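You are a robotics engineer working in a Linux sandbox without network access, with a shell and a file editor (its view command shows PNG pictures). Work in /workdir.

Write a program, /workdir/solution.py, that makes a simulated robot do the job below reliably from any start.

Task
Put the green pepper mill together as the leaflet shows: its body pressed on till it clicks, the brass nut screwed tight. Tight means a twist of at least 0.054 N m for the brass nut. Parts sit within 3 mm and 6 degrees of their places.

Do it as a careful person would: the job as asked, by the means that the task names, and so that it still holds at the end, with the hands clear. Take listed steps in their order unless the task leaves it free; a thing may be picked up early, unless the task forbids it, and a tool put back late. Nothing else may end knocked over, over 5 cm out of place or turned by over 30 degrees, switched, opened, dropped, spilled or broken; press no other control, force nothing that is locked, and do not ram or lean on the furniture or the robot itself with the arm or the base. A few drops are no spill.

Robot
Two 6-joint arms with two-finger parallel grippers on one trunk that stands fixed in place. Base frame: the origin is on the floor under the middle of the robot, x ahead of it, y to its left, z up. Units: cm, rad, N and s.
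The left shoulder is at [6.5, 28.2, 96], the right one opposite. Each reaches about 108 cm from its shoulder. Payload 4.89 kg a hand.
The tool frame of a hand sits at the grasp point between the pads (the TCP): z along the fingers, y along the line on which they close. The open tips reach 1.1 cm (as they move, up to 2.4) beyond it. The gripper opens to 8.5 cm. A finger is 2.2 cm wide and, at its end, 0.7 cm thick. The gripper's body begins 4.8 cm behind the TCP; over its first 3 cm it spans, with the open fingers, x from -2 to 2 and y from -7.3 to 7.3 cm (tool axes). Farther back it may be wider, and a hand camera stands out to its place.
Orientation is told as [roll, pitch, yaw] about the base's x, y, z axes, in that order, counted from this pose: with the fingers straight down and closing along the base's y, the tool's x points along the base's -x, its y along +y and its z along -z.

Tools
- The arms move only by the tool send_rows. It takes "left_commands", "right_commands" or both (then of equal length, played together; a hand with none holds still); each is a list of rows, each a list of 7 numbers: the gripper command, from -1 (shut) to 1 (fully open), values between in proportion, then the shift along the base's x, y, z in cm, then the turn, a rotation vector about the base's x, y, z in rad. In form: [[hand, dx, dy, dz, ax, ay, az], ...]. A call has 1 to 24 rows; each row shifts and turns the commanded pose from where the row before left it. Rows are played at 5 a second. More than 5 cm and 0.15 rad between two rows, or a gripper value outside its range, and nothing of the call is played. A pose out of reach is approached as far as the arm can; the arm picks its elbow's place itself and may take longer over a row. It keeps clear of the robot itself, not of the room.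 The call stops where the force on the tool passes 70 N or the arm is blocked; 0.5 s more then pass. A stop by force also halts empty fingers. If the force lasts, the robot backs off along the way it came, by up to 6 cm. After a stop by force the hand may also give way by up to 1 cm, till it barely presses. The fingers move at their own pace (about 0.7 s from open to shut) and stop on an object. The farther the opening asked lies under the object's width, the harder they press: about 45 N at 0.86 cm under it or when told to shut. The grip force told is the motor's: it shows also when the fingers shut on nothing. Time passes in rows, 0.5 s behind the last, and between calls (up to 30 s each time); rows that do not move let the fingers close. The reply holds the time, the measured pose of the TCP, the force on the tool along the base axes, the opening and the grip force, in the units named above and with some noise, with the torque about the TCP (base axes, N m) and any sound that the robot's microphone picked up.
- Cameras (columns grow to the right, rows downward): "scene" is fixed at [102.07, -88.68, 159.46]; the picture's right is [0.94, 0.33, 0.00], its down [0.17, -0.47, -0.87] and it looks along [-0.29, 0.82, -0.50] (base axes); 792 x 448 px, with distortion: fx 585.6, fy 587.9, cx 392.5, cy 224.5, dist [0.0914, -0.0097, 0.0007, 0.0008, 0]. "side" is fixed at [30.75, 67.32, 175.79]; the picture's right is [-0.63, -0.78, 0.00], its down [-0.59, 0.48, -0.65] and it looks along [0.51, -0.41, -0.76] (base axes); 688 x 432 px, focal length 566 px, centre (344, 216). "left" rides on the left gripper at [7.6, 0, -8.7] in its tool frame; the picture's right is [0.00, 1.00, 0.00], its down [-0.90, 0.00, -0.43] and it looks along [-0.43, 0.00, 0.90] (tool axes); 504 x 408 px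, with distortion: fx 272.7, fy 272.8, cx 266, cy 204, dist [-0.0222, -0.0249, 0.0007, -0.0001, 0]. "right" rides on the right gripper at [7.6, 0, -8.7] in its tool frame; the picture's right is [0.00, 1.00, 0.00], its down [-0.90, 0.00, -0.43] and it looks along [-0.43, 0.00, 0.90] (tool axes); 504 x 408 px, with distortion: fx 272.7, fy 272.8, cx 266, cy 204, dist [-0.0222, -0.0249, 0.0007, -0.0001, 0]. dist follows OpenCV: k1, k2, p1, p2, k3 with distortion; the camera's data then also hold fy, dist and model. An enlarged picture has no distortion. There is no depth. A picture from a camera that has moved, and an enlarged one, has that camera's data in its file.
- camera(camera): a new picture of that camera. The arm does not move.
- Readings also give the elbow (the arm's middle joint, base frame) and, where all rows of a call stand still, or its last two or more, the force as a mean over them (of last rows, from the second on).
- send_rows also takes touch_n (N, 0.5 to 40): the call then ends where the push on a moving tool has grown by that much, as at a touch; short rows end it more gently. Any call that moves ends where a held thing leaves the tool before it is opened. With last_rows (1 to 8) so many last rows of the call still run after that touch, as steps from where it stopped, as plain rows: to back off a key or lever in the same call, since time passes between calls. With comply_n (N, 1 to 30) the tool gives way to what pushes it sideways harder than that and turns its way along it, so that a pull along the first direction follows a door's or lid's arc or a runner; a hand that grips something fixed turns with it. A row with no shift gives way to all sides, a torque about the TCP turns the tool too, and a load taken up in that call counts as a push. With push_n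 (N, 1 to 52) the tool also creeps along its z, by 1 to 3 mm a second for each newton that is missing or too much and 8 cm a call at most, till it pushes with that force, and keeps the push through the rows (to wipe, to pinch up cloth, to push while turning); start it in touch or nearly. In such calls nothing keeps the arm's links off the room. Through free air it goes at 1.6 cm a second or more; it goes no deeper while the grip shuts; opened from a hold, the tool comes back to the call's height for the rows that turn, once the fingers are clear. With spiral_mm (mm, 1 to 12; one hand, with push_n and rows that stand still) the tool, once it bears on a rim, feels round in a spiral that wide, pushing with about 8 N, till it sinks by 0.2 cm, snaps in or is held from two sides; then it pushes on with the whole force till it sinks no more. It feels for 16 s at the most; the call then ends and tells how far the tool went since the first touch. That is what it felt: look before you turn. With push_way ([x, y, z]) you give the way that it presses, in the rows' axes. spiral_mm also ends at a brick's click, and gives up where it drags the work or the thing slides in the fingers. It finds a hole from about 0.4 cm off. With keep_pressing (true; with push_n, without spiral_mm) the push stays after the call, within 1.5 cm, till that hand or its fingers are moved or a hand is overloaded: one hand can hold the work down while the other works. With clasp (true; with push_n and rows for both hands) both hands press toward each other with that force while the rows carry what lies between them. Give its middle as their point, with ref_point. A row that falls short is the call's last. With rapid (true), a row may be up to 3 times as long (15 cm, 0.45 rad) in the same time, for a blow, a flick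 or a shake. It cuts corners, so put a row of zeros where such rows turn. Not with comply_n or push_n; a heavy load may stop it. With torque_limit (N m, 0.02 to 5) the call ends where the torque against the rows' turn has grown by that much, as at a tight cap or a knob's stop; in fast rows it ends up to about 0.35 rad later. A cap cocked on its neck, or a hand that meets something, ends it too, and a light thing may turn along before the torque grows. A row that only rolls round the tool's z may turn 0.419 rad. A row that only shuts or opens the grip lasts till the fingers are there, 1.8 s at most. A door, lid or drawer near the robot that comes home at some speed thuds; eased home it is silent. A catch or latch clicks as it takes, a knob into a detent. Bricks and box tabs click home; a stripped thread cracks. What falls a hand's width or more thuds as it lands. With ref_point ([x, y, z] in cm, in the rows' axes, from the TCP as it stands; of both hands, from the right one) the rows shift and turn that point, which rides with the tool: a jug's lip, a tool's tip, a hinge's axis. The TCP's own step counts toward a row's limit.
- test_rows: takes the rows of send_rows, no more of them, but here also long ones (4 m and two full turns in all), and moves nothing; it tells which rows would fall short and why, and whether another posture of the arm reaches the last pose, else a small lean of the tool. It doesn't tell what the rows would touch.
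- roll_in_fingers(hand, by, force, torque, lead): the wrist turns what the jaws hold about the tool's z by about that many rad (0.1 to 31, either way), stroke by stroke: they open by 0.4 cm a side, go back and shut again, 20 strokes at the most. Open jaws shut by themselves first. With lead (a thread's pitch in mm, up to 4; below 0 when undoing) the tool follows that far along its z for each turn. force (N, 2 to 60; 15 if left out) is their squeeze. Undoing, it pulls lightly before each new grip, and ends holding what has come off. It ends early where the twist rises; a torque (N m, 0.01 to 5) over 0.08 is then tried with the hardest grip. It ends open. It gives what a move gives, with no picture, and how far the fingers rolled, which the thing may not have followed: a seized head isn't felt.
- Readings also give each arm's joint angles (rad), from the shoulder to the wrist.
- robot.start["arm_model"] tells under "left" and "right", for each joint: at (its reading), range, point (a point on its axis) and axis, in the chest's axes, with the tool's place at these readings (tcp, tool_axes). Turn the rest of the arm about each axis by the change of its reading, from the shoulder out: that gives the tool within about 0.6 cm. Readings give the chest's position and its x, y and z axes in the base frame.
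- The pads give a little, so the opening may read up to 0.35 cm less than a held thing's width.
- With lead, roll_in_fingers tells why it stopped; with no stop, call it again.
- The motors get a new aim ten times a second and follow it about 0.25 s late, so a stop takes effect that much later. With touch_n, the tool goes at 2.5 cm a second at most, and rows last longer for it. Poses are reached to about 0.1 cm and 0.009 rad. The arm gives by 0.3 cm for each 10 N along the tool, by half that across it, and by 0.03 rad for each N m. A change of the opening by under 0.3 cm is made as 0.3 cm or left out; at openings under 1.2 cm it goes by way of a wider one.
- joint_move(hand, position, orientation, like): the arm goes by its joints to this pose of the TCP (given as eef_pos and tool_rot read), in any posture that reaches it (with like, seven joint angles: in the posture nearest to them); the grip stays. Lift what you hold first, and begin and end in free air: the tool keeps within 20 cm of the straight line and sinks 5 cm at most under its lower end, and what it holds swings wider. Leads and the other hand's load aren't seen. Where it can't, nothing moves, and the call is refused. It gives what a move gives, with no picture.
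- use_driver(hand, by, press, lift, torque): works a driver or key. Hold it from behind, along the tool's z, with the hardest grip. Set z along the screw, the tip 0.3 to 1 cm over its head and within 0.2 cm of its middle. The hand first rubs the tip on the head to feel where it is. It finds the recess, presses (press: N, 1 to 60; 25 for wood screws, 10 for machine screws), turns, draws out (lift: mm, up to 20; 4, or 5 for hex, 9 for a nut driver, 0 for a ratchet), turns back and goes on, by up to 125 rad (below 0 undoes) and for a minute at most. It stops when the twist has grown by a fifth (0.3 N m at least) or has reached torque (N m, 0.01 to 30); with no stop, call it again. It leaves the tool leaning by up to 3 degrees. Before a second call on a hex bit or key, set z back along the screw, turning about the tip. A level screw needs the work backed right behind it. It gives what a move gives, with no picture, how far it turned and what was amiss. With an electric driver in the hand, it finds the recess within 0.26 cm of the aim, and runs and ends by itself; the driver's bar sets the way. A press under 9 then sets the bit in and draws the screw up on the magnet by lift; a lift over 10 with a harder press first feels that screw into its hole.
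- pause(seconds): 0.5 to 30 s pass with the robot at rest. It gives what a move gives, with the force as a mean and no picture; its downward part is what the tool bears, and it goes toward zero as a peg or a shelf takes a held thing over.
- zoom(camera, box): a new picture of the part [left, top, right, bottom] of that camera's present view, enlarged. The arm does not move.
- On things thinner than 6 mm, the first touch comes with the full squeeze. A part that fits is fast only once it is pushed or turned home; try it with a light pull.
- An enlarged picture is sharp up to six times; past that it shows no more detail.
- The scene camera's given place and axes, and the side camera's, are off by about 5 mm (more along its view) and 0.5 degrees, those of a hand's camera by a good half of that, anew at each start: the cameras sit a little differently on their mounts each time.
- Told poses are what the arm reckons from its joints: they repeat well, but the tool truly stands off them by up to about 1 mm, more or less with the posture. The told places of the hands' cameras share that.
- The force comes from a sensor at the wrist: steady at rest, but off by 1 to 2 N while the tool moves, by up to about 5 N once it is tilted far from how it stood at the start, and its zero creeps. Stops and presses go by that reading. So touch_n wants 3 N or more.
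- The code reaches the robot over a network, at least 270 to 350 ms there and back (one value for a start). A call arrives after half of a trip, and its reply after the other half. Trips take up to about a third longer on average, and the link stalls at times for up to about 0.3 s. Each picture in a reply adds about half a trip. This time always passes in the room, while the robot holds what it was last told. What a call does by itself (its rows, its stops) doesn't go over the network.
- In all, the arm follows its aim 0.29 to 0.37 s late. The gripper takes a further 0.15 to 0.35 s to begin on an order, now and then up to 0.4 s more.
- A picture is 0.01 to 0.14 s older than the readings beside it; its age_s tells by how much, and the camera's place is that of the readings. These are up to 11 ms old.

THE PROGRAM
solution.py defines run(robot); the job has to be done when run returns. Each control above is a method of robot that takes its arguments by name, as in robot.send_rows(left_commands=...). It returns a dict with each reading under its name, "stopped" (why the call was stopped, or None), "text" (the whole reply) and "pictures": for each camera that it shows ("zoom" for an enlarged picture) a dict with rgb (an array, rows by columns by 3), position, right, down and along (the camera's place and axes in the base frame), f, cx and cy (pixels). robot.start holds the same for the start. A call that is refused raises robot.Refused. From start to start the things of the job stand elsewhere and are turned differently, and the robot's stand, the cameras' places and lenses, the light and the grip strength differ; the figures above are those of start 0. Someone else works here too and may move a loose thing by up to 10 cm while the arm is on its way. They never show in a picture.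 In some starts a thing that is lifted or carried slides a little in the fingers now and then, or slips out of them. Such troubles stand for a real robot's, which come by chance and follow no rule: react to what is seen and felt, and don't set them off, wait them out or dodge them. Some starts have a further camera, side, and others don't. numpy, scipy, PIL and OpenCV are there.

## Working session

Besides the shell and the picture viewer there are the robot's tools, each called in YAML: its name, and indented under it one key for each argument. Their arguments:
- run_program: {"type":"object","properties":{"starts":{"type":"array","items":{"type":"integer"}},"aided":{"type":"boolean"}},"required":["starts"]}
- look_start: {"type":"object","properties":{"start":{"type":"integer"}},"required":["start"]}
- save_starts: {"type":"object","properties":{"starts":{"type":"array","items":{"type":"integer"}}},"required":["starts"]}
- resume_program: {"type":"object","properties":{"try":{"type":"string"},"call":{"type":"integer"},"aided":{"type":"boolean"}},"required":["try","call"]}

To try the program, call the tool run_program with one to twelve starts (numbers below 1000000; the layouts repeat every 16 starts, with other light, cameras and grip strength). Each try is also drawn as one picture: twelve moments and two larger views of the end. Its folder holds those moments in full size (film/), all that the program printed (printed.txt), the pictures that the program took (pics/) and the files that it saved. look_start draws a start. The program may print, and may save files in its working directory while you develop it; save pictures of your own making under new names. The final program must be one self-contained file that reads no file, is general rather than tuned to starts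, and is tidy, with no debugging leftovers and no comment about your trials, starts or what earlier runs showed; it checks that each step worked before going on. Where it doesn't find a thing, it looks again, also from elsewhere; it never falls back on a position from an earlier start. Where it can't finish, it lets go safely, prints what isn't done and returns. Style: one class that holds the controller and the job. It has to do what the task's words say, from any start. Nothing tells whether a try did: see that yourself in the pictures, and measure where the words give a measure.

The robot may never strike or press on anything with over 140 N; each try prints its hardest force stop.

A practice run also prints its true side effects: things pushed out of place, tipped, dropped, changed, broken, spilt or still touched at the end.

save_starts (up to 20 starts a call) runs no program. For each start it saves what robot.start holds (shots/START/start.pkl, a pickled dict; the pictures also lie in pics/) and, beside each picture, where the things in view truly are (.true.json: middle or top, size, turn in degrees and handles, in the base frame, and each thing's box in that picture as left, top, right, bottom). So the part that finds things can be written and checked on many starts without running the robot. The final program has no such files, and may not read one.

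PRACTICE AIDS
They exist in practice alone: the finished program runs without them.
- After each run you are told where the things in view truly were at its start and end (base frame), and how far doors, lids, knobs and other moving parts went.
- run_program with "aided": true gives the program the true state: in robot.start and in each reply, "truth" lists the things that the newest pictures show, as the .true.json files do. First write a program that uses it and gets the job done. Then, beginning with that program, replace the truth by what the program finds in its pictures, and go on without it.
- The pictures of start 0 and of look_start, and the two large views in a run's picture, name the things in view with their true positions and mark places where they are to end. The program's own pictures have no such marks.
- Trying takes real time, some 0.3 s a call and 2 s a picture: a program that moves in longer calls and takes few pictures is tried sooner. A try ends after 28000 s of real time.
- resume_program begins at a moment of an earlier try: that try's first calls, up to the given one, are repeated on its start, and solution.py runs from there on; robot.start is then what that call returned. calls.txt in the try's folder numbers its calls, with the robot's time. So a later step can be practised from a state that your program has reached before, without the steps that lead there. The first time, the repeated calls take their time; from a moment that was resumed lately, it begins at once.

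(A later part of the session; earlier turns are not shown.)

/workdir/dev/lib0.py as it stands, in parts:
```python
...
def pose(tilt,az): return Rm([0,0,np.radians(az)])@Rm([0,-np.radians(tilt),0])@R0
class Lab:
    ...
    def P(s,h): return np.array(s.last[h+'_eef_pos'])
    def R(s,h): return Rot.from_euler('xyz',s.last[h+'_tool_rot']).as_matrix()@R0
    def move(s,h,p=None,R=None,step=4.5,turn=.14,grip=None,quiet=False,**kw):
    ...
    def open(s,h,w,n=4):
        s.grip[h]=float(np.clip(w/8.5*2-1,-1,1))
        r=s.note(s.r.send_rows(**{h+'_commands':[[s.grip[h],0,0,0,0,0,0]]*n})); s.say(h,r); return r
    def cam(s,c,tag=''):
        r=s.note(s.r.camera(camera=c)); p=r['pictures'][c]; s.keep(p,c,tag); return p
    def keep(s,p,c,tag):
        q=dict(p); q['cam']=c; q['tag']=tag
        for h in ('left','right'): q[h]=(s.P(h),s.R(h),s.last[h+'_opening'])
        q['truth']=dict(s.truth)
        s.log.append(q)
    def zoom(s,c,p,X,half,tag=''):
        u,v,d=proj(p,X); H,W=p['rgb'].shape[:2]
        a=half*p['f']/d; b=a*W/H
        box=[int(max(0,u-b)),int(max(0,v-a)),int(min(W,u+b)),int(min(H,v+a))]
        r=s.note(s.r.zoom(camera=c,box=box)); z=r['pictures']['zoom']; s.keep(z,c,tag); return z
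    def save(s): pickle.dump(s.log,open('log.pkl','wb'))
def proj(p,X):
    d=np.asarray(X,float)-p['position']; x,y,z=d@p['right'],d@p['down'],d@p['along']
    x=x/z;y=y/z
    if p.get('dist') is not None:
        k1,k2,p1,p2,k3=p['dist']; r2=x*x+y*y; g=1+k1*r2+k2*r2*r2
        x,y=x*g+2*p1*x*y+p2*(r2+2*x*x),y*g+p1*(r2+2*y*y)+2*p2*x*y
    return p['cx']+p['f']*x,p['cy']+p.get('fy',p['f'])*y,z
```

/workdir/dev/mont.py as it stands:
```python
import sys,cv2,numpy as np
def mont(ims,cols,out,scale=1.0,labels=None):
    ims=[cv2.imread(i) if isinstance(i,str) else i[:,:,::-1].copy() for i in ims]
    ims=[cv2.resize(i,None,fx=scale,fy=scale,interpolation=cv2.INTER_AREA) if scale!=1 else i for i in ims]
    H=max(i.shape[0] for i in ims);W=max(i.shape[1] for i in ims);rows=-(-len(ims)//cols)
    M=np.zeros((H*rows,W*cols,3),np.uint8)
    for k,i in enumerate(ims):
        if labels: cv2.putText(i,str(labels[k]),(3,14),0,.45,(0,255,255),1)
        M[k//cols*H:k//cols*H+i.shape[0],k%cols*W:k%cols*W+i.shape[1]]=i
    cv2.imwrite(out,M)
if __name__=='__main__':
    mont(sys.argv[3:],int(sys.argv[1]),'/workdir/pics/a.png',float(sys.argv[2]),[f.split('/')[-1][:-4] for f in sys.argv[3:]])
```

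View /workdir/pics/a.png

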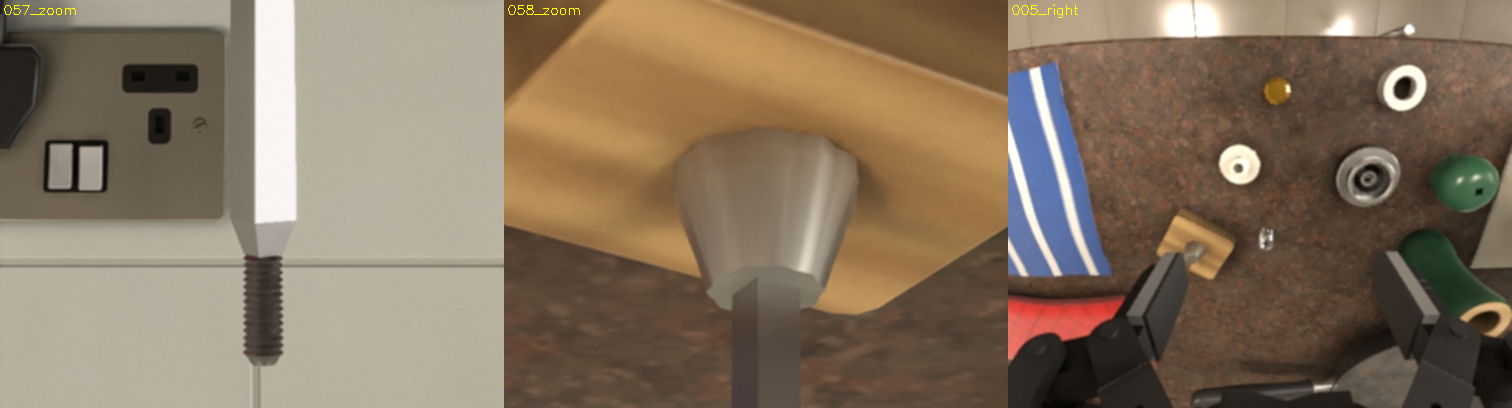

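View /workdir/runs/003_start9/film.png

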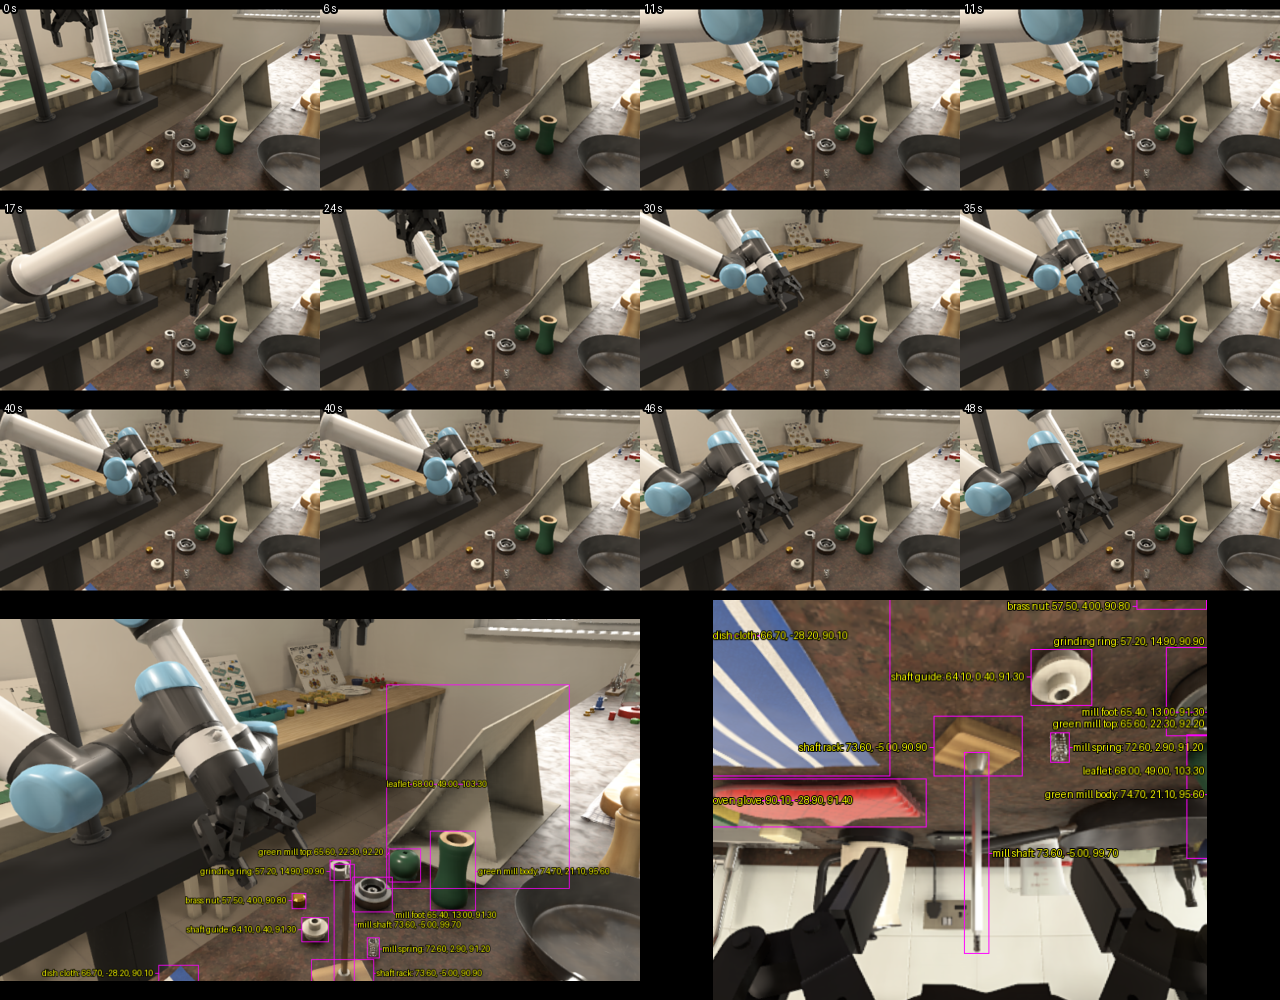

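```bash
cd /workdir; cat > dev/e2.py <<'E'
def run(robot):
    L=Lab(robot)
    try:
        h='right'
        L.move('left',[35,45,125])
        L.move(h,[64,-11,112],pose(0,0))
        L.move(h,[70,-10,96],pose(0,0))
        for w in (0,2,4,6,8.5):
            L.open(h,w,6)
            r=L.move(h,[70,-10,89],touch_n=3,step=.3); 
            if w==0: print(r['text'])
            L.move(h,[70,-10,94])
        L.open(h,2)
        for t in (32,45):
            L.move(h,[70,-10,98],pose(t,0))
            r=L.move(h,[70,-10,91],touch_n=3,step=.3)
            L.move(h,[70,-10,96])
        L.move(h,[45,-10,115],pose(0,0))
        L.move('left',[45,10,115],pose(60,-90))
        p=L.cam('left','side'); L.zoom('left',p,[43,-10,124],13,'side')
        L.move(h,[45,-10,115],pose(0,-90))
        p=L.cam('left','back'); L.zoom('left',p,[45,-10,124],13,'back')
        L.open(h,8.5)
        p=L.cam('left','back'); L.zoom('left',p,[45,-10,124],13,'back')
    finally: L.save()
E
cat dev/lib0.py dev/e2.py > solution.py
```

```text
(no output)
```

run_program:
  starts: [10]
  aided: true

```text
start 10: the program ran to its end; ended at 74 s after 35 calls; force stops 0; side effects: none; picture: runs/004_start10/film.png
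truly, at the start (base frame, cm): mill foot middle [63.8, -3.9, 91.3], turned 6.0 degrees; mill shaft middle [79.4, -3.7, 99.7], turned -109.0 degrees; grinding ring middle [62.1, 15.1, 90.9], turned 112.0 degrees; mill spring middle [66.5, -18.5, 91.2], turned 66.0 degrees; shaft guide middle [64.1, 3.9, 91.3], turned 87.0 degrees; green mill top middle [71.9, 13.9, 92.2], turned 121.0 degrees; green mill body middle [80.0, 14.0, 95.6], turned -90.0 degrees; brass nut middle [74.1, 5.2, 90.8], turned -17.0 degrees; leaflet middle [71.4, 42.8, 103.3], turned -88.0 degrees; shaft rack middle [79.4, -3.7, 90.9], turned -109.0 degrees; salt mill nut middle [98.0, 39.0, 108.4], turned to 0.0 degrees (shut 0.0, open 180.0); salt mill head middle [98.0, 39.0, 105.2], turned to 0.0 degrees (shut 0.0, open 360.0)
truly, at the end (base frame, cm): mill foot middle [63.8, -3.9, 91.3], turned 6.0 degrees; mill shaft middle [79.4, -3.7, 99.7], turned -109.0 degrees; grinding ring middle [62.1, 15.1, 90.9], turned 112.0 degrees; mill spring middle [66.5, -18.5, 91.2], turned 66.0 degrees; shaft guide middle [64.1, 3.9, 91.3], turned 87.0 degrees; green mill top middle [71.9, 13.9, 92.2], turned 121.0 degrees; green mill body middle [80.0, 14.0, 95.6], turned -90.0 degrees; brass nut middle [74.1, 5.2, 90.8], turned -17.0 degrees; shaft rack middle [79.4, -3.7, 90.9], turned -109.0 degrees; dish cloth middle [71.7, -33.2, 90.1], its own corners [[59.6, -20.8, 90.3], [59.1, -44.5, 90.1], [83.0, -45.1, 90.1], [83.5, -21.4, 90.1]], 100% lying open; leaflet middle [71.4, 42.8, 103.3], turned -88.0 degrees
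truly, parts that move: salt mill nut turns from 0 (shut) to 180 (open) degrees: 0 at the start, 0 to 0 on the way, 0 at the end; salt mill head turns from 0 (shut) to 360 (open) degrees: 0 at the start, 0 to 0 on the way, 0 at the end
F[-0.1, -0.1, -0.7] T[0.03, -0.02, 0.0] o5.99 g0.0  
t32.2 right p[69.99, -10.01, 91.94] r[0.002, -0.002, -0.002] F[-0.5, 0.0, 1.1] T[0.02, -0.07, 0.01] o5.99 g0.2 stopped in row 9 (right hand): the force on the tool changed by as much as was asked; the commanded pose now lies on the row's line, as far along as the tool got 
t33.4 right p[69.93, -10.03, 93.98] r[0.002, -0.002, -0.002] F[-0.1, -0.1, -0.6] T[0.02, 0.0, -0.01] o5.99 g0.1  
t36.1 right p[69.92, -10.02, 94.0] r[0.002, -0.002, -0.002] F[0.2, 0.1, -0.5] T[0.0, 0.03, -0.01] o8.48 g0.0  
t39.4 right p[69.94, -10.02, 91.15] r[0.002, -0.002, -0.002] F[-0.1, -0.4, 1.3] T[0.07, -0.02, 0.02] o8.53 g0.6 stopped in row 12 (right hand): the force on the tool changed by as much as was asked; the commanded pose now lies on the row's line, as far along as the tool got 
t40.6 right p[69.94, -10.01, 94.0] r[0.002, -0.002, -0.002] F[-0.2, -0.6, -0.3] T[0.09, -0.02, -0.01] o8.48 g0.1  
t43.0 right p[69.95, -10.01, 94.01] r[0.002, -0.002, -0.002] F[0.1, -0.4, -0.3] T[0.07, 0.0, -0.01] o1.97 g0.2  
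t44.9 right p[70.05, -9.97, 97.97] r[-0.005, -0.555, 0.002] F[0.0, -0.8, -1.0] T[0.11, -0.04, -0.01] o1.97 g0.0  
t49.8 right p[70.06, -9.96, 92.7] r[-0.005, -0.555, 0.002] F[0.3, -1.1, 0.7] T[0.15, -0.01, 0.02] o1.97 g0.0 stopped in row 20 (right hand): the force on the tool changed by as much as was asked; the commanded pose now lies on the row's line, as far along as the tool got 
t50.9 right p[69.97, -10.04, 96.01] r[-0.005, -0.555, 0.002] F[0.2, -1.3, -1.3] T[0.19, -0.05, 0.04] o1.97 g0.0  
t52.3 right p[69.99, -10.0, 97.95] r[-0.002, -0.787, 0.001] F[-0.9, -1.2, -1.0] T[0.16, -0.15, 0.02] o1.97 g0.1  
t57.4 right p[70.0, -10.0, 92.55] r[0.0, -0.789, 0.0] F[-0.4, -1.2, -0.3] T[0.16, -0.14, 0.04] o1.97 g0.1 stopped in row 21 (right hand): the force on the tool changed by as much as was asked; the commanded pose now lies on the row's line, as far along as the tool got 
t58.5 right p[70.0, -10.0, 96.04] r[0.0, -0.789, 0.0] F[-0.5, -1.3, -0.8] T[0.16, -0.07, 0.04] o1.97 g0.1  
t60.9 right p[44.98, -9.99, 115.03] r[0.002, -0.006, 0.002] F[0.0, -0.4, 0.3] T[0.07, 0.01, 0.0] o1.97 g0.0  
t64.7 left p[44.91, 9.98, 115.01] r[-0.003, -1.049, -1.569] F[0.7, -1.0, -0.6] T[-0.07, 0.08, 0.0] o8.53 g0.1  
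t68.9 right p[45.03, -10.01, 114.97] r[-0.002, 0.004, -1.576] F[-0.1, 0.1, -0.2] T[0.0, -0.01, -0.01] o1.97 g0.1  
t72.4 right p[45.03, -10.01, 114.96] r[-0.002, 0.004, -1.574] F[0.0, -0.1, -0.4] T[0.03, 0.0, -0.01] o8.53 g0.1
```

```bash
cd /workdir; grep stopped runs/004_start10/printed.txt | cut -c1-130; sed -n 5,25p runs/004_start10/printed.txt | cut -c1-250; python3 - <<'E'
import pickle,sys,cv2,numpy as np
sys.path.insert(0,'dev')
from lib0 import *; from mont import mont
log=pickle.load(open('runs/004_start10/log.pkl','rb'))
ims=[]
for q in log[1::2]:
    im=cv2.resize((255*(q['rgb']/255.)**.6).astype(np.uint8),None,fx=1.5,fy=1.5,interpolation=cv2.INTER_CUBIC); P,R,_=q['right']
    ax=0 if q['tag']=='side' else 1
    for a in range(-10,11,2):
        for z in range(-24,4,2):
            v=np.zeros(3); v[ax]=a; v[2]=z
            u,w,_=proj(q,P+R@v); cv2.circle(im,(int(u*1.5),int(w*1.5)),2 if (a and z%10) else 3,(255,0,0) if (a and z%10) else (0,255,0),-1)
    ims.append(im)
mont(ims,3,'pics/a.png')
E
```

```text
t13.3 right p[70.02, -10.06, 92.45] r[0.002, -0.002, -0.002] F[-0.3, -0.1, 1.1] T[0.03, -0.02, 0.0] o0.0 g30.8 stopped in row 14 (
stopped in row 14 (right hand): the force on the tool changed by as much as was asked; the commanded pose now lies on the row's li
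t19.4 right p[70.03, -10.0, 92.47] r[0.002, -0.002, -0.002] F[-0.1, -0.1, 1.2] T[0.0, -0.01, 0.02] o2.0 g0.2 stopped in row 8 (rig
t25.8 right p[70.04, -9.99, 92.3] r[0.002, -0.002, -0.002] F[-0.3, -0.2, 1.4] T[0.05, -0.03, 0.01] o4.0 g0.0 stopped in row 8 (rig
t32.2 right p[69.99, -10.01, 91.94] r[0.002, -0.002, -0.002] F[-0.5, 0.0, 1.1] T[0.02, -0.07, 0.01] o5.99 g0.2 stopped in row 9 (r
t39.4 right p[69.94, -10.02, 91.15] r[0.002, -0.002, -0.002] F[-0.1, -0.4, 1.3] T[0.07, -0.02, 0.02] o8.53 g0.6 stopped in row 12 
t49.8 right p[70.06, -9.96, 92.7] r[-0.005, -0.555, 0.002] F[0.3, -1.1, 0.7] T[0.15, -0.01, 0.02] o1.97 g0.0 stopped in row 20 (ri
t57.4 right p[70.0, -10.0, 92.55] r[0.0, -0.789, 0.0] F[-0.4, -1.2, -0.3] T[0.16, -0.14, 0.04] o1.97 g0.1 stopped in row 21 (right
t13.3 right p[70.02, -10.06, 92.45] r[0.002, -0.002, -0.002] F[-0.3, -0.1, 1.1] T[0.03, -0.02, 0.0] o0.0 g30.8 stopped in row 14 (right hand): the force on the tool changed by as much as was asked; the commanded pose now lies on the row's line, as fa
t: 13.3
left_eef_pos: [34.99, 44.96, 125.06]
left_tool_rot: [0.0, -0.002, 0.002]
left_wrist_force: [0.3, -0.1, 0.6]
left_torque: [0.0, 0.04, 0.0]
left_opening: 8.53
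left_grip_force: 0.2
left_joint angles: [-0.581, -0.49, 0.0, 1.648, 1.157, 1.569, -0.579]
left_elbow: [-10.4, 30.4, 133.5]
right_eef_pos: [70.02, -10.06, 92.45]
right_tool_rot: [0.002, -0.002, -0.002]
right_wrist_force: [-0.3, -0.1, 1.1]
right_torque: [0.03, -0.02, 0.0]
right_opening: 0.0
right_grip_force: 30.8
right_joint angles: [0.274, 0.595, 0.0, 1.356, 1.953, 1.569, 0.274]
right_elbow: [28.81, -34.91, 131.2]
right joints allow a turn about the tool's z of: [2.793, -3.316]
chest position: [0.01, 0.0, 95.99]
chest axes: [[1.0, 0.0, 0.0], [0.0, 1.0, 0.0], [0.0, 0.0, 1.0]]Traceback (most recent call last):
  File "<stdin>", line 12, in <module>
  File "/workdir/dev/lib0.py", line 49, in proj
    d=np.asarray(X,float)-p['position']; x,y,z=d@p['right'],d@p['down'],d@p['along']
                                               ~^~~~~~~~~~~
ValueError: setting an array element with a sequence. The requested array has an inhomogeneous shape after 1 dimensions. The detected shape was (3,) + inhomogeneous part.
```

View /workdir/pics/a.png

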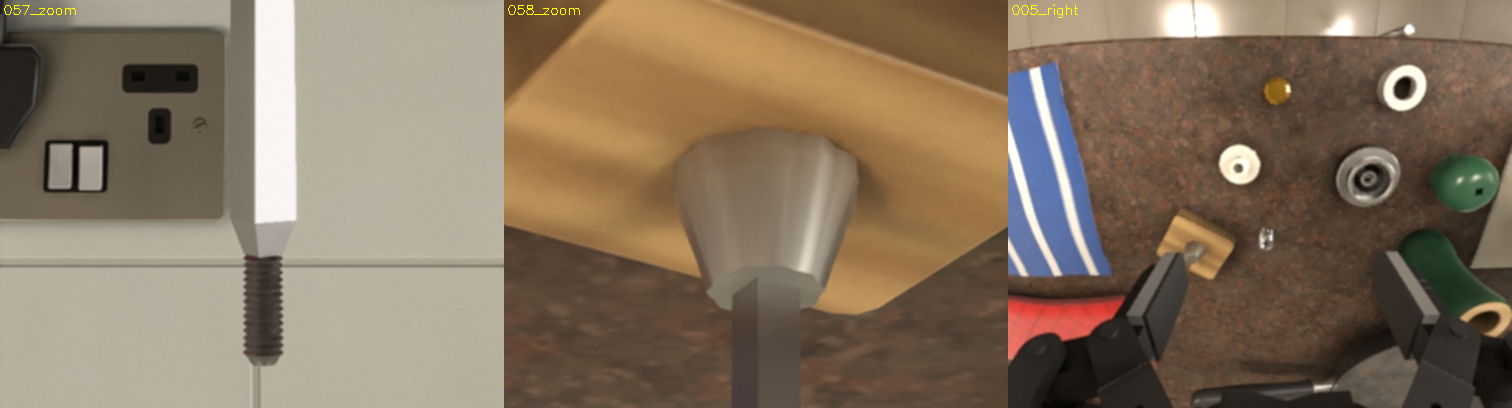

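```bash
cd /workdir; sed -i "s/q\[h\]=(s.P(h)/q['arm_'+h]=(s.P(h)/" dev/lib0.py; python3 - <<'E'
import pickle,sys,cv2,numpy as np
for f in ['runs/004_start10/log.pkl','runs/003_start9/log.pkl']:
    log=pickle.load(open(f,'rb'))
    for q in log:
        q['arm_right']=q['right'];q['arm_left']=q.pop('left');q['right']=np.cross(q['down'],q['along'])
    pickle.dump(log,open(f,'wb'))
sys.path.insert(0,'dev')
from lib0 import *; from mont import mont
log=pickle.load(open('runs/004_start10/log.pkl','rb'))
ims=[]
for q in log[1::2]:
    im=cv2.resize((255*(q['rgb']/255.)**.6).astype(np.uint8),None,fx=1.3,fy=1.3,interpolation=cv2.INTER_CUBIC); P,R,_=q['arm_right']
    ax=0 if q['tag']=='side' else 1
    for a in range(-10,11,2):
        for z in range(-24,4,2):
            v=np.zeros(3); v[ax]=a; v[2]=z
            u,w,_=proj(q,P+R@v); cv2.circle(im,(int(u*1.3),int(w*1.3)),1 if (a and z%10) else 2,(255,0,0) if (a and z%10) else (0,255,0),-1)
    ims.append(im)
mont(ims,3,'pics/a.png')
E
```

```text
(no output)
```

View /workdir/pics/a.png

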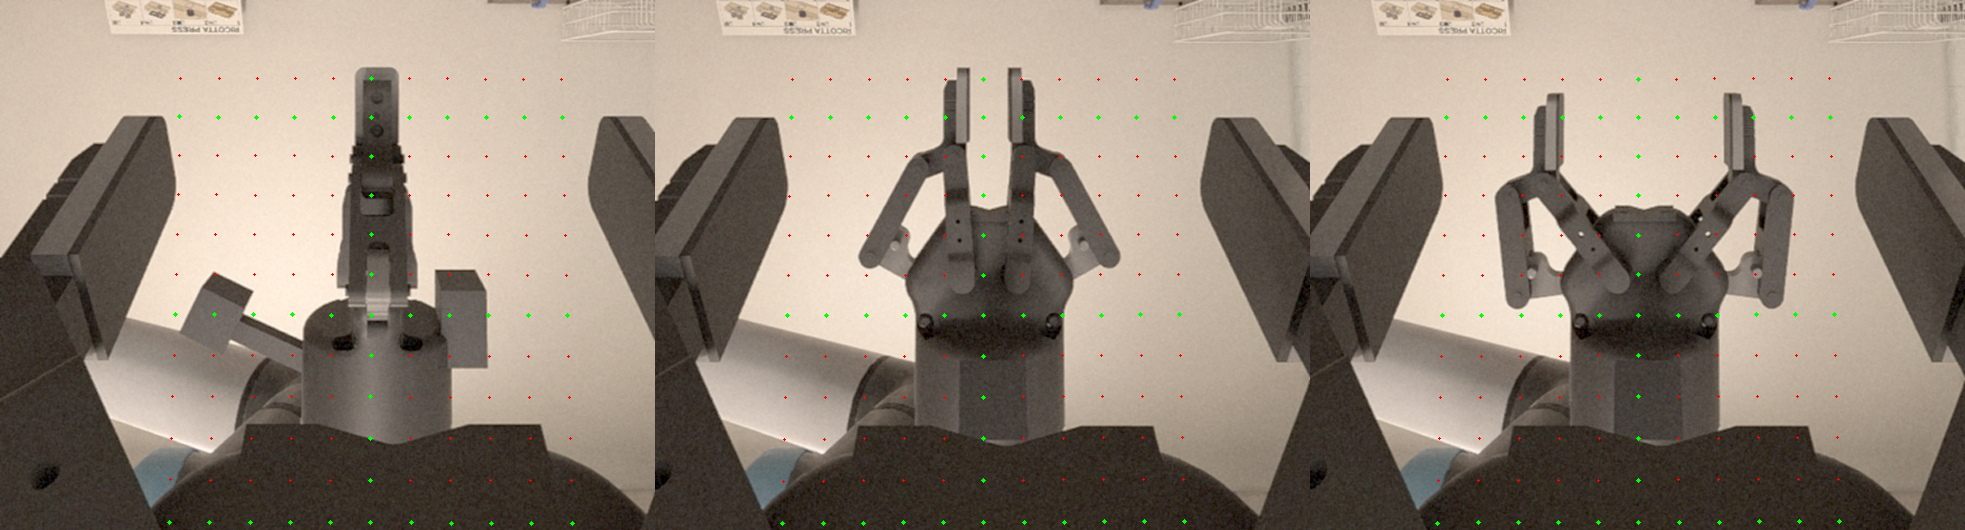

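```bash
cd /workdir; cat > dev/lib1.py <<'E'
def tip(w): return np.interp(w,[0,2,4,6,8.5],[2.45,2.47,2.3,1.94,1.15])
class Lab1(Lab):
    def see(s,*names,c='side'):
        s.cam(c)
        for n in names: print('   TRUE',{k:v for k,v in s.truth[n].items() if k!='size'})
    def base(s,n):
        t=s.truth[n]; return np.array([*t['centre'][:2],t['foot_top_z'][0]])
    def pick(s,h,n,w,tilt,az,up,G=None,lift=3,extra=1.6):
        R=pose(tilt,az); G=np.array([1.1 if tilt else 0,0,tip(w)]) if G is None else np.array(G,float)
        B=s.base(n); p=B+[0,0,up]-R@G
        s.move(h,[*s.P(h)[:2],max(s.P(h)[2],114)],quiet=True)
        s.move(h,[*(p-5*R[:,2])[:2],114],R,grip=min(1,(w+extra)/8.5*2-1),quiet=True)
        s.move(h,p-5*R[:,2],quiet=True); s.move(h,p,R,step=1.5); s.open(h,0,5)
        s.off=s.R(h).T@(B-s.P(h))
        s.move(h,s.P(h)+[0,0,lift],step=1)
    def put(s,h,B,R=None,**kw):
        R=s.R(h) if R is None else R
        return s.move(h,np.asarray(B,float)-R@s.off,R,**kw)
    def shot(s,h,X,half,tag=''):
        p=s.cam(h,tag); return s.zoom(h,p,X,half,tag)
E
cat > dev/e3.py <<'E'
def run(robot):
    L=Lab1(robot)
    try:
        h='right'
        L.move('left',[35,45,125])
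        L.pick(h,'mill foot',4.4,0,0,1.75)
        F=np.array([69,-9,90.])
        L.put(h,F+[0,0,3]); L.put(h,F-[0,0,.3],touch_n=4,step=.5); L.open(h,6); L.move(h,L.P(h)+[0,0,8])
        L.see('mill foot'); F=L.base('mill foot')
        L.pick(h,'mill shaft',.6,40,-19,9,G=[0,0,1.2],lift=4,extra=2.5)
        L.see('mill shaft')
        L.shot(h,L.P(h)+L.R(h)@L.off+[0,0,1.5],2.2,'pin')
        L.put(h,F+[0,0,4.7],pose(40,0)); L.put(h,F+[0,0,2.5])
        L.see('mill shaft')
        L.put(h,F+[0,0,-.3],touch_n=4,step=.25)
        L.see('mill shaft','mill foot')
        L.open(h,3); L.move(h,L.P(h)-5*L.R(h)[:,2])
        L.see('mill shaft','mill foot')
        L.shot(h,F+[0,0,2],3.5,'in foot')
        L.pick(h,'grinding ring',3.6,40,25,.7,lift=3)
        L.see('grinding ring','mill shaft')
        L.move(h,[*L.P(h)[:2],114]); L.put(h,F+[0,0,21],pose(40,10))
        L.shot(h,F+[0,0,19],4,'ring above')
        L.put(h,F+[0,0,1],touch_n=4,step=.5)
        L.see('grinding ring','mill shaft')
        L.open(h,4.8); L.move(h,L.P(h)-5*L.R(h)[:,2])
        L.see('grinding ring','mill shaft')
        L.shot(h,F+[0,0,2],3.5,'ring in')
    finally: L.save()
E
cat dev/lib0.py dev/lib1.py dev/e3.py > solution.py
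```

```text
(no output)
```

run_program:
  starts: [10]
  aided: true

```text
start 10: the program ran to its end; ended at 72 s after 49 calls; force stops 0; side effects: none; picture: runs/005_start10/film.png
truly, at the start (base frame, cm): mill foot middle [63.8, -3.9, 91.3], turned 6.0 degrees; mill shaft middle [79.4, -3.7, 99.7], turned -109.0 degrees; grinding ring middle [62.1, 15.1, 90.9], turned 112.0 degrees; mill spring middle [66.5, -18.5, 91.2], turned 66.0 degrees; shaft guide middle [64.1, 3.9, 91.3], turned 87.0 degrees; green mill top middle [71.9, 13.9, 92.2], turned 121.0 degrees; green mill body middle [80.0, 14.0, 95.6], turned -90.0 degrees; brass nut middle [74.1, 5.2, 90.8], turned -17.0 degrees; leaflet middle [71.4, 42.8, 103.3], turned -88.0 degrees; shaft rack middle [79.4, -3.7, 90.9], turned -109.0 degrees; salt mill nut middle [98.0, 39.0, 108.4], turned to 0.0 degrees (shut 0.0, open 180.0); salt mill head middle [98.0, 39.0, 105.2], turned to 0.0 degrees (shut 0.0, open 360.0)
truly, at the end (base frame, cm): mill foot middle [69.0, -9.0, 91.3], turned 6.0 degrees; mill shaft middle [69.0, -9.0, 99.6], turned -89.0 degrees; grinding ring middle [61.8, 10.0, 90.9], turned 113.0 degrees; mill spring middle [66.5, -18.5, 91.2], turned 66.0 degrees; shaft guide middle [64.1, 3.9, 91.3], turned 87.0 degrees; green mill top middle [71.9, 13.9, 92.2], turned 121.0 degrees; green mill body middle [80.0, 14.0, 95.6], turned -90.0 degrees; brass nut middle [74.1, 5.2, 90.8], turned -17.0 degrees; shaft rack middle [79.4, -3.7, 90.9], turned -109.0 degrees; dish cloth middle [71.7, -33.2, 90.1], its own corners [[59.6, -20.8, 90.3], [59.1, -44.5, 90.1], [83.0, -45.1, 90.1], [83.5, -21.4, 90.1]], 100% lying open; oven glove middle [95.1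, -33.9, 91.4], turned -85.0 degrees; leaflet middle [71.4, 42.8, 103.3], turned -88.0 degrees
truly, parts that move: salt mill nut turns from 0 (shut) to 180 (open) degrees: 0 at the start, 0 to 0 on the way, 0 at the end; salt mill head turns from 0 (shut) to 360 (open) degrees: 0 at the start, 0 to 0 on the way, 0 at the end
d pose now lies on the row's line, as far along as the tool got 
   TRUE {'name': 'mill shaft', 'centre': [69.1, -9.0, 99.6], 'yaw': -89.0, 'tilt': 0, 'foot_top_z': [90.5, 108.6]}
   TRUE {'name': 'mill foot', 'centre': [69.0, -9.0, 91.3], 'yaw': 6.0, 'tilt': 0, 'foot_top_z': [90.0, 92.6]}
t43.7 right p[68.29, -9.03, 100.47] r[0.003, -0.696, 0.003] F[-0.1, -0.9, -0.3] T[0.12, 0.01, 0.02] o3.0 g0.1  
t45.1 right p[65.08, -9.08, 104.29] r[0.005, -0.698, 0.003] F[-0.2, -0.8, -1.0] T[0.11, -0.08, -0.01] o3.0 g0.1  
   TRUE {'name': 'mill shaft', 'centre': [69.1, -9.0, 99.6], 'yaw': -89.0, 'tilt': 0, 'foot_top_z': [90.6, 108.6]}
   TRUE {'name': 'mill foot', 'centre': [69.0, -9.0, 91.3], 'yaw': 6.0, 'tilt': 0, 'foot_top_z': [90.0, 92.6]}
t53.8 right p[61.47, 14.86, 93.22] r[0.005, -0.693, 0.434] F[-1.0, -1.1, -0.4] T[0.13, -0.07, 0.01] o5.21 g0.0  
t56.4 right p[61.46, 14.85, 93.2] r[0.005, -0.695, 0.434] F[-1.1, -1.0, -0.3] T[0.11, -0.1, 0.0] o0.0 g27.3  
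t57.9 right p[61.46, 14.82, 96.2] r[0.005, -0.693, 0.434] F[-0.8, -0.9, -0.9] T[0.15, -0.11, -0.01] o0.0 g27.8  
   TRUE {'name': 'grinding ring', 'centre': [61.8, 10.0, 90.9], 'yaw': 113.0, 'tilt': 0, 'foot_top_z': [90.0, 91.8]}
   TRUE {'name': 'mill shaft', 'centre': [69.1, -9.0, 99.6], 'yaw': -89.0, 'tilt': 0, 'foot_top_z': [90.6, 108.6]}
t60.2 right p[61.49, 14.83, 114.03] r[0.005, -0.693, 0.434] F[-0.7, -0.9, -1.0] T[0.15, -0.1, -0.04] o0.0 g27.8  
t62.4 right p[68.38, -9.07, 114.24] r[0.005, -0.7, 0.173] F[-0.6, -0.8, -0.9] T[0.11, -0.09, -0.02] o0.0 g28.2  
t66.0 right p[68.3, -9.07, 111.13] r[0.004, -0.7, 0.173] F[-0.6, -1.3, 0.6] T[0.16, -0.04, 0.03] o0.0 g28.0 stopped in row 9 (right hand): the force on the tool changed by as much as was asked; the commanded pose now lies on the row's line, as far along as the tool got 
   TRUE {'name': 'grinding ring', 'centre': [61.8, 10.0, 90.9], 'yaw': 113.0, 'tilt': 0, 'foot_top_z': [90.0, 91.8]}
   TRUE {'name': 'mill shaft', 'centre': [69.1, -9.0, 99.6], 'yaw': -89.0, 'tilt': 0, 'foot_top_z': [90.6, 108.6]}
t68.8 right p[68.3, -9.07, 111.15] r[0.004, -0.7, 0.173] F[-0.6, -1.1, -0.4] T[0.15, -0.05, 0.01] o4.81 g0.0  
t70.2 right p[65.09, -9.63, 114.95] r[-0.002, -0.697, 0.176] F[-0.1, -0.8, -1.2] T[0.13, -0.07, -0.01] o4.81 g0.0  
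   TRUE {'name': 'grinding ring', 'centre': [61.8, 10.0, 90.9], 'yaw': 113.0, 'tilt': 0, 'foot_top_z': [90.0, 91.8]}
   TRUE {'name': 'mill shaft', 'centre': [69.0, -9.0, 99.6], 'yaw': -89.0, 'tilt': 0, 'foot_top_z': [90.6, 108.6]}
```

```bash
cd /workdir; cut -c1-135 runs/005_start10/printed.txt | head -24; cat runs/005_start10/calls.txt | tr '\n' ';'; python3 dev/mont.py 4 1 $(ls runs/005_start10/pics/*zoom.png) 
```

```text
t2.5 left p[34.98, 44.95, 125.05] r[-0.004, -0.005, 0.001] F[0.4, 0.2, 0.5] T[-0.01, 0.06, 0.0] o8.53 g0.1  
t9.1 right p[63.8, -3.9, 93.83] r[0.002, -0.002, -0.002] F[-0.3, -0.1, 0.4] T[0.04, -0.05, 0.01] o5.99 g0.1  
t11.7 right p[63.82, -3.91, 93.87] r[0.0, 0.002, -0.002] F[-0.1, -1.2, 0.9] T[0.1, -0.02, 0.0] o4.48 g38.1  
t13.3 right p[63.78, -3.93, 96.87] r[0.0, 0.002, -0.002] F[-0.3, -0.7, -3.6] T[0.11, -0.06, -0.02] o4.48 g37.6  
t14.7 right p[69.06, -8.98, 96.89] r[0.0, 0.002, -0.002] F[-0.2, 0.2, -2.8] T[-0.03, -0.05, 0.0] o4.48 g37.1  
t17.4 right p[69.04, -9.02, 93.87] r[0.0, 0.0, -0.002] F[0.1, -0.2, -2.1] T[0.04, -0.04, 0.01] o4.48 g37.7 stopped in row 7 (right hand
t19.5 right p[69.04, -9.02, 93.87] r[0.0, 0.002, -0.002] F[-0.3, -0.2, 0.5] T[0.03, -0.04, 0.01] o6.05 g0.1  
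t21.0 right p[69.04, -8.99, 101.85] r[0.0, 0.0, -0.002] F[-0.1, -0.4, -0.1] T[0.08, -0.01, -0.03] o6.05 g0.0  
   TRUE {'name': 'mill foot', 'centre': [69.0, -9.0, 91.3], 'yaw': 6.0, 'tilt': 0, 'foot_top_z': [90.0, 92.6]}
t28.8 right p[78.7, -3.49, 100.68] r[0.002, -0.698, -0.335] F[-0.2, -0.6, -0.5] T[0.06, -0.05, -0.01] o3.13 g0.1  
t31.3 right p[78.7, -3.48, 100.68] r[0.002, -0.698, -0.339] F[-0.2, -0.9, -0.6] T[0.1, -0.05, 0.03] o0.59 g36.9  
t33.1 right p[78.65, -3.47, 104.64] r[0.002, -0.698, -0.339] F[-0.2, -1.3, -1.8] T[0.15, -0.08, 0.03] o0.59 g36.7  
   TRUE {'name': 'mill shaft', 'centre': [79.4, -3.7, 103.7], 'yaw': -109.0, 'tilt': 0, 'foot_top_z': [94.7, 112.7]}
t36.0 right p[68.23, -9.03, 104.71] r[0.005, -0.696, 0.004] F[-0.5, -1.0, -1.5] T[0.11, -0.08, 0.0] o0.59 g36.2  
t37.2 right p[68.33, -9.09, 102.48] r[0.003, -0.696, 0.004] F[-0.8, -0.9, -1.4] T[0.12, -0.1, 0.02] o0.59 g36.3  
   TRUE {'name': 'mill shaft', 'centre': [69.1, -9.1, 101.5], 'yaw': -89.0, 'tilt': 0, 'foot_top_z': [92.5, 110.5]}
t40.7 right p[68.29, -9.03, 100.47] r[0.004, -0.698, 0.003] F[0.0, -1.1, 0.5] T[0.15, -0.07, 0.05] o0.59 g36.8 stopped in row 11 (right
   TRUE {'name': 'mill shaft', 'centre': [69.1, -9.0, 99.6], 'yaw': -89.0, 'tilt': 0, 'foot_top_z': [90.5, 108.6]}
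   TRUE {'name': 'mill foot', 'centre': [69.0, -9.0, 91.3], 'yaw': 6.0, 'tilt': 0, 'foot_top_z': [90.0, 92.6]}
t43.7 right p[68.29, -9.03, 100.47] r[0.003, -0.696, 0.003] F[-0.1, -0.9, -0.3] T[0.12, 0.01, 0.02] o3.0 g0.1  
t45.1 right p[65.08, -9.08, 104.29] r[0.005, -0.698, 0.003] F[-0.2, -0.8, -1.0] T[0.11, -0.08, -0.01] o3.0 g0.1  
   TRUE {'name': 'mill shaft', 'centre': [69.1, -9.0, 99.6], 'yaw': -89.0, 'tilt': 0, 'foot_top_z': [90.6, 108.6]}
   TRUE {'name': 'mill foot', 'centre': [69.0, -9.0, 91.3], 'yaw': 6.0, 'tilt': 0, 'foot_top_z': [90.0, 92.6]}
t53.8 right p[61.47, 14.86, 93.22] r[0.005, -0.693, 0.434] F[-1.0, -1.1, -0.4] T[0.13, -0.07, 0.01] o5.21 g0.0  
1 2.5 s send_rows;2 3.7 s send_rows;3 5.6 s send_rows;4 7.4 s send_rows;5 9.1 s send_rows;6 11.7 s send_rows;7 13.3 s send_rows;8 14.7 s send_rows;9 17.4 s send_rows;10 19.5 s send_rows;11 21.0 s send_rows;12 21.3 s camera;13 23.0 s send_rows;14 25.1 s send_rows;15 26.8 s send_rows;16 28.8 s send_rows;17 31.3 s send_rows;18 33.1 s send_rows;19 33.4 s camera;20 33.9 s camera;21 34.3 s zoom;22 36.0 s send_rows;23 37.2 s send_rows;24 37.5 s camera;25 40.7 s send_rows;26 41.0 s camera;27 43.7 s send_rows;28 45.1 s send_rows;29 45.4 s camera;30 45.9 s camera;31 46.4 s zoom;32 48.1 s send_rows;33 50.2 s send_rows;34 52.0 s send_rows;35 53.8 s send_rows;36 56.4 s send_rows;37 57.9 s send_rows;38 58.2 s camera;39 60.2 s send_rows;40 62.4 s send_rows;41 62.7 s camera;42 63.3 s zoom;43 66.0 s send_rows;44 66.3 s camera;45 68.8 s send_rows;46 70.2 s send_rows;47 70.5 s camera;48 70.9 s camera;49 71.3 s zoom;
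```

View /workdir/pics/a.png

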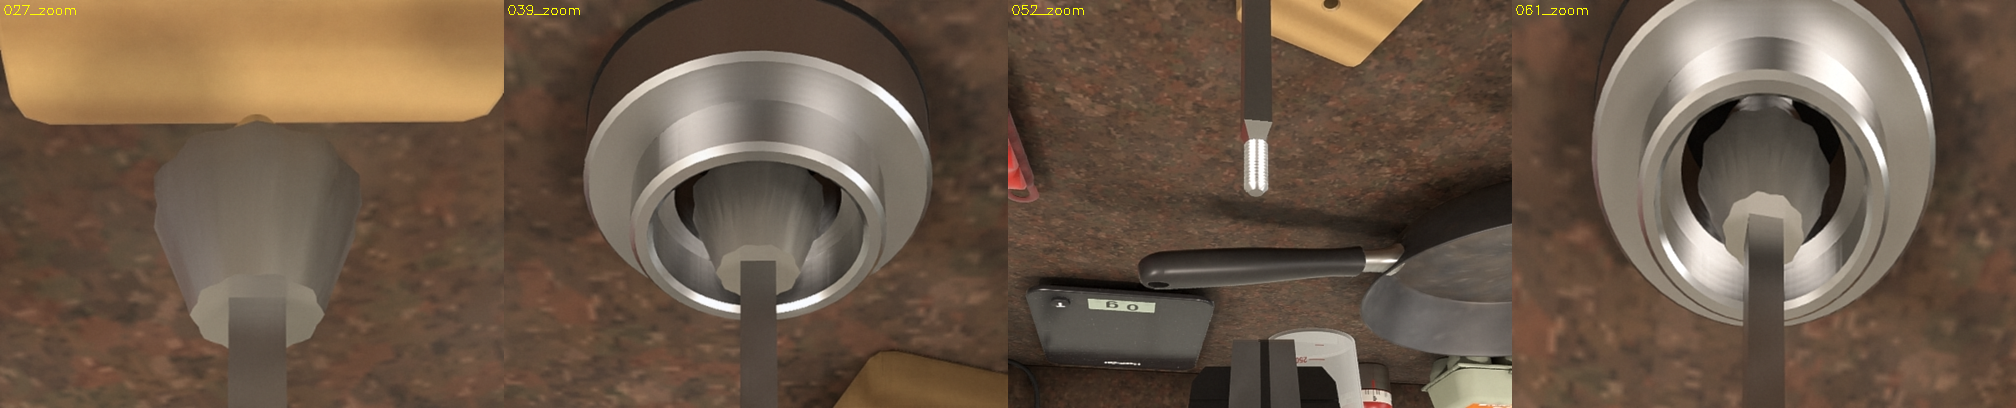

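```bash
cd /workdir; cat > dev/lib1.py <<'E'
def tip(w): return np.interp(w,[0,2,4,6,8.5],[2.45,2.47,2.3,1.94,1.15])
class Lab1(Lab):
    def see(s,*names,c='side'):
        s.cam(c)
        for n in names: t=s.truth[n]; print('   TRUE',n,t['centre'],t['yaw'],t['tilt'],t['foot_top_z'])
    def say(s,h,r):
        extra=[l for l in r['text'].split('\n') if not l.startswith(('left','right','chest','t:'))]
        print(f"t{r['t']} {h[0]} p{r[h+'_eef_pos']} F{r[h+'_wrist_force']} Tz{r[h+'_torque'][2]} o{r[h+'_opening']} g{r[h+'_grip_force']}",' | '.join(extra).replace("the force on the tool changed by as much as was asked; the commanded pose now lies on the row's line, as far along as the tool got",'touch'))
    def base(s,n):
        t=s.truth[n]; return np.array([*t['centre'][:2],t['foot_top_z'][0]])
    def pick(s,h,n,w,tilt,az,up,G=None,lift=3,extra=1.6):
        R=pose(tilt,az); G=np.array([1.1 if tilt else 0,0,tip(w)]) if G is None else np.array(G,float)
        s.cam('side')
        B=s.base(n); p=B+[0,0,up]-R@G
        s.move(h,[*s.P(h)[:2],max(s.P(h)[2],114)],quiet=True)
        s.move(h,[*(p-5*R[:,2])[:2],114],R,grip=min(1,(w+extra)/8.5*2-1),quiet=True)
        s.move(h,p-6*R[:,2],quiet=True); s.cam(h,n+' pre')
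        B=s.base(n); p=B+[0,0,up]-R@G
        s.move(h,p-5*R[:,2],quiet=True); s.move(h,p,R,step=1.5); s.open(h,0,5)
        s.off=s.R(h).T@(B-s.P(h))
        s.move(h,s.P(h)+[0,0,lift],step=1)
    def put(s,h,B,R=None,**kw):
        R=s.R(h) if R is None else R
        return s.move(h,np.asarray(B,float)-R@s.off,R,**kw)
    def shot(s,h,X,half,tag=''):
        p=s.cam(h,tag); return s.zoom(h,p,X,half,tag)
E
cat > dev/e4.py <<'E'
def run(robot):
    L=Lab1(robot)
    try:
        h='right'
        L.see('mill foot'); F=L.base('mill foot')
        L.pick(h,'grinding ring',3.6,40,25,.7,lift=3)
        L.see('grinding ring','mill shaft')
        L.move(h,[*L.P(h)[:2],114]); L.put(h,F+[0,0,21],pose(40,10))
        L.shot(h,F+[0,0,20],3.2,'ring above')
        L.put(h,F+[0,0,1],touch_n=4,step=.5)
        L.see('grinding ring','mill shaft')
        L.open(h,4.8); L.move(h,L.P(h)-5*L.R(h)[:,2])
        L.see('grinding ring','mill shaft')
        L.shot(h,F+[0,0,2],3.5,'ring in')
        L.pick(h,'mill spring',1.5,40,0,.7,lift=3)
        L.see('mill spring','mill shaft')
        L.move(h,[*L.P(h)[:2],114]); L.put(h,F+[0,0,21],pose(40,10))
        L.shot(h,F+[0,0,20.5],3,'spring above')
        L.put(h,F+[0,0,1],touch_n=4,step=.5)
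        L.see('mill spring','mill shaft')
        L.open(h,3); L.move(h,L.P(h)-5*L.R(h)[:,2])
        L.see('mill spring','mill shaft')
        L.shot(h,F+[0,0,3],3.5,'spring in')
        L.pick(h,'green mill body',4.4,45,40,7.5,G=[0,0,1.3],lift=3,extra=3)
        L.see('green mill body','mill shaft')
        L.move(h,[*L.P(h)[:2],121]); L.put(h,F+[0,0,21],pose(45,20))
        L.shot(h,F+[0,0,23],5,'body above')
        L.put(h,F+[0,0,1],touch_n=4,step=.5)
        L.see('green mill body','mill shaft')
        for i in range(6):
            L.move(h,L.P(h)-[0,0,1],touch_n=6,step=.2)
            L.see('green mill body')
            if L.last[h+'_wrist_force'][2]>35: break
        L.open(h,8); L.move(h,L.P(h)-7*L.R(h)[:,2])
        L.see('green mill body','mill shaft','mill spring','mill foot')
        L.shot(h,F+[0,0,3],4.5,'body on')
    finally: L.save()
E
cat dev/lib0.py dev/lib1.py dev/e4.py > solution.py
```

```text
(no output)
```

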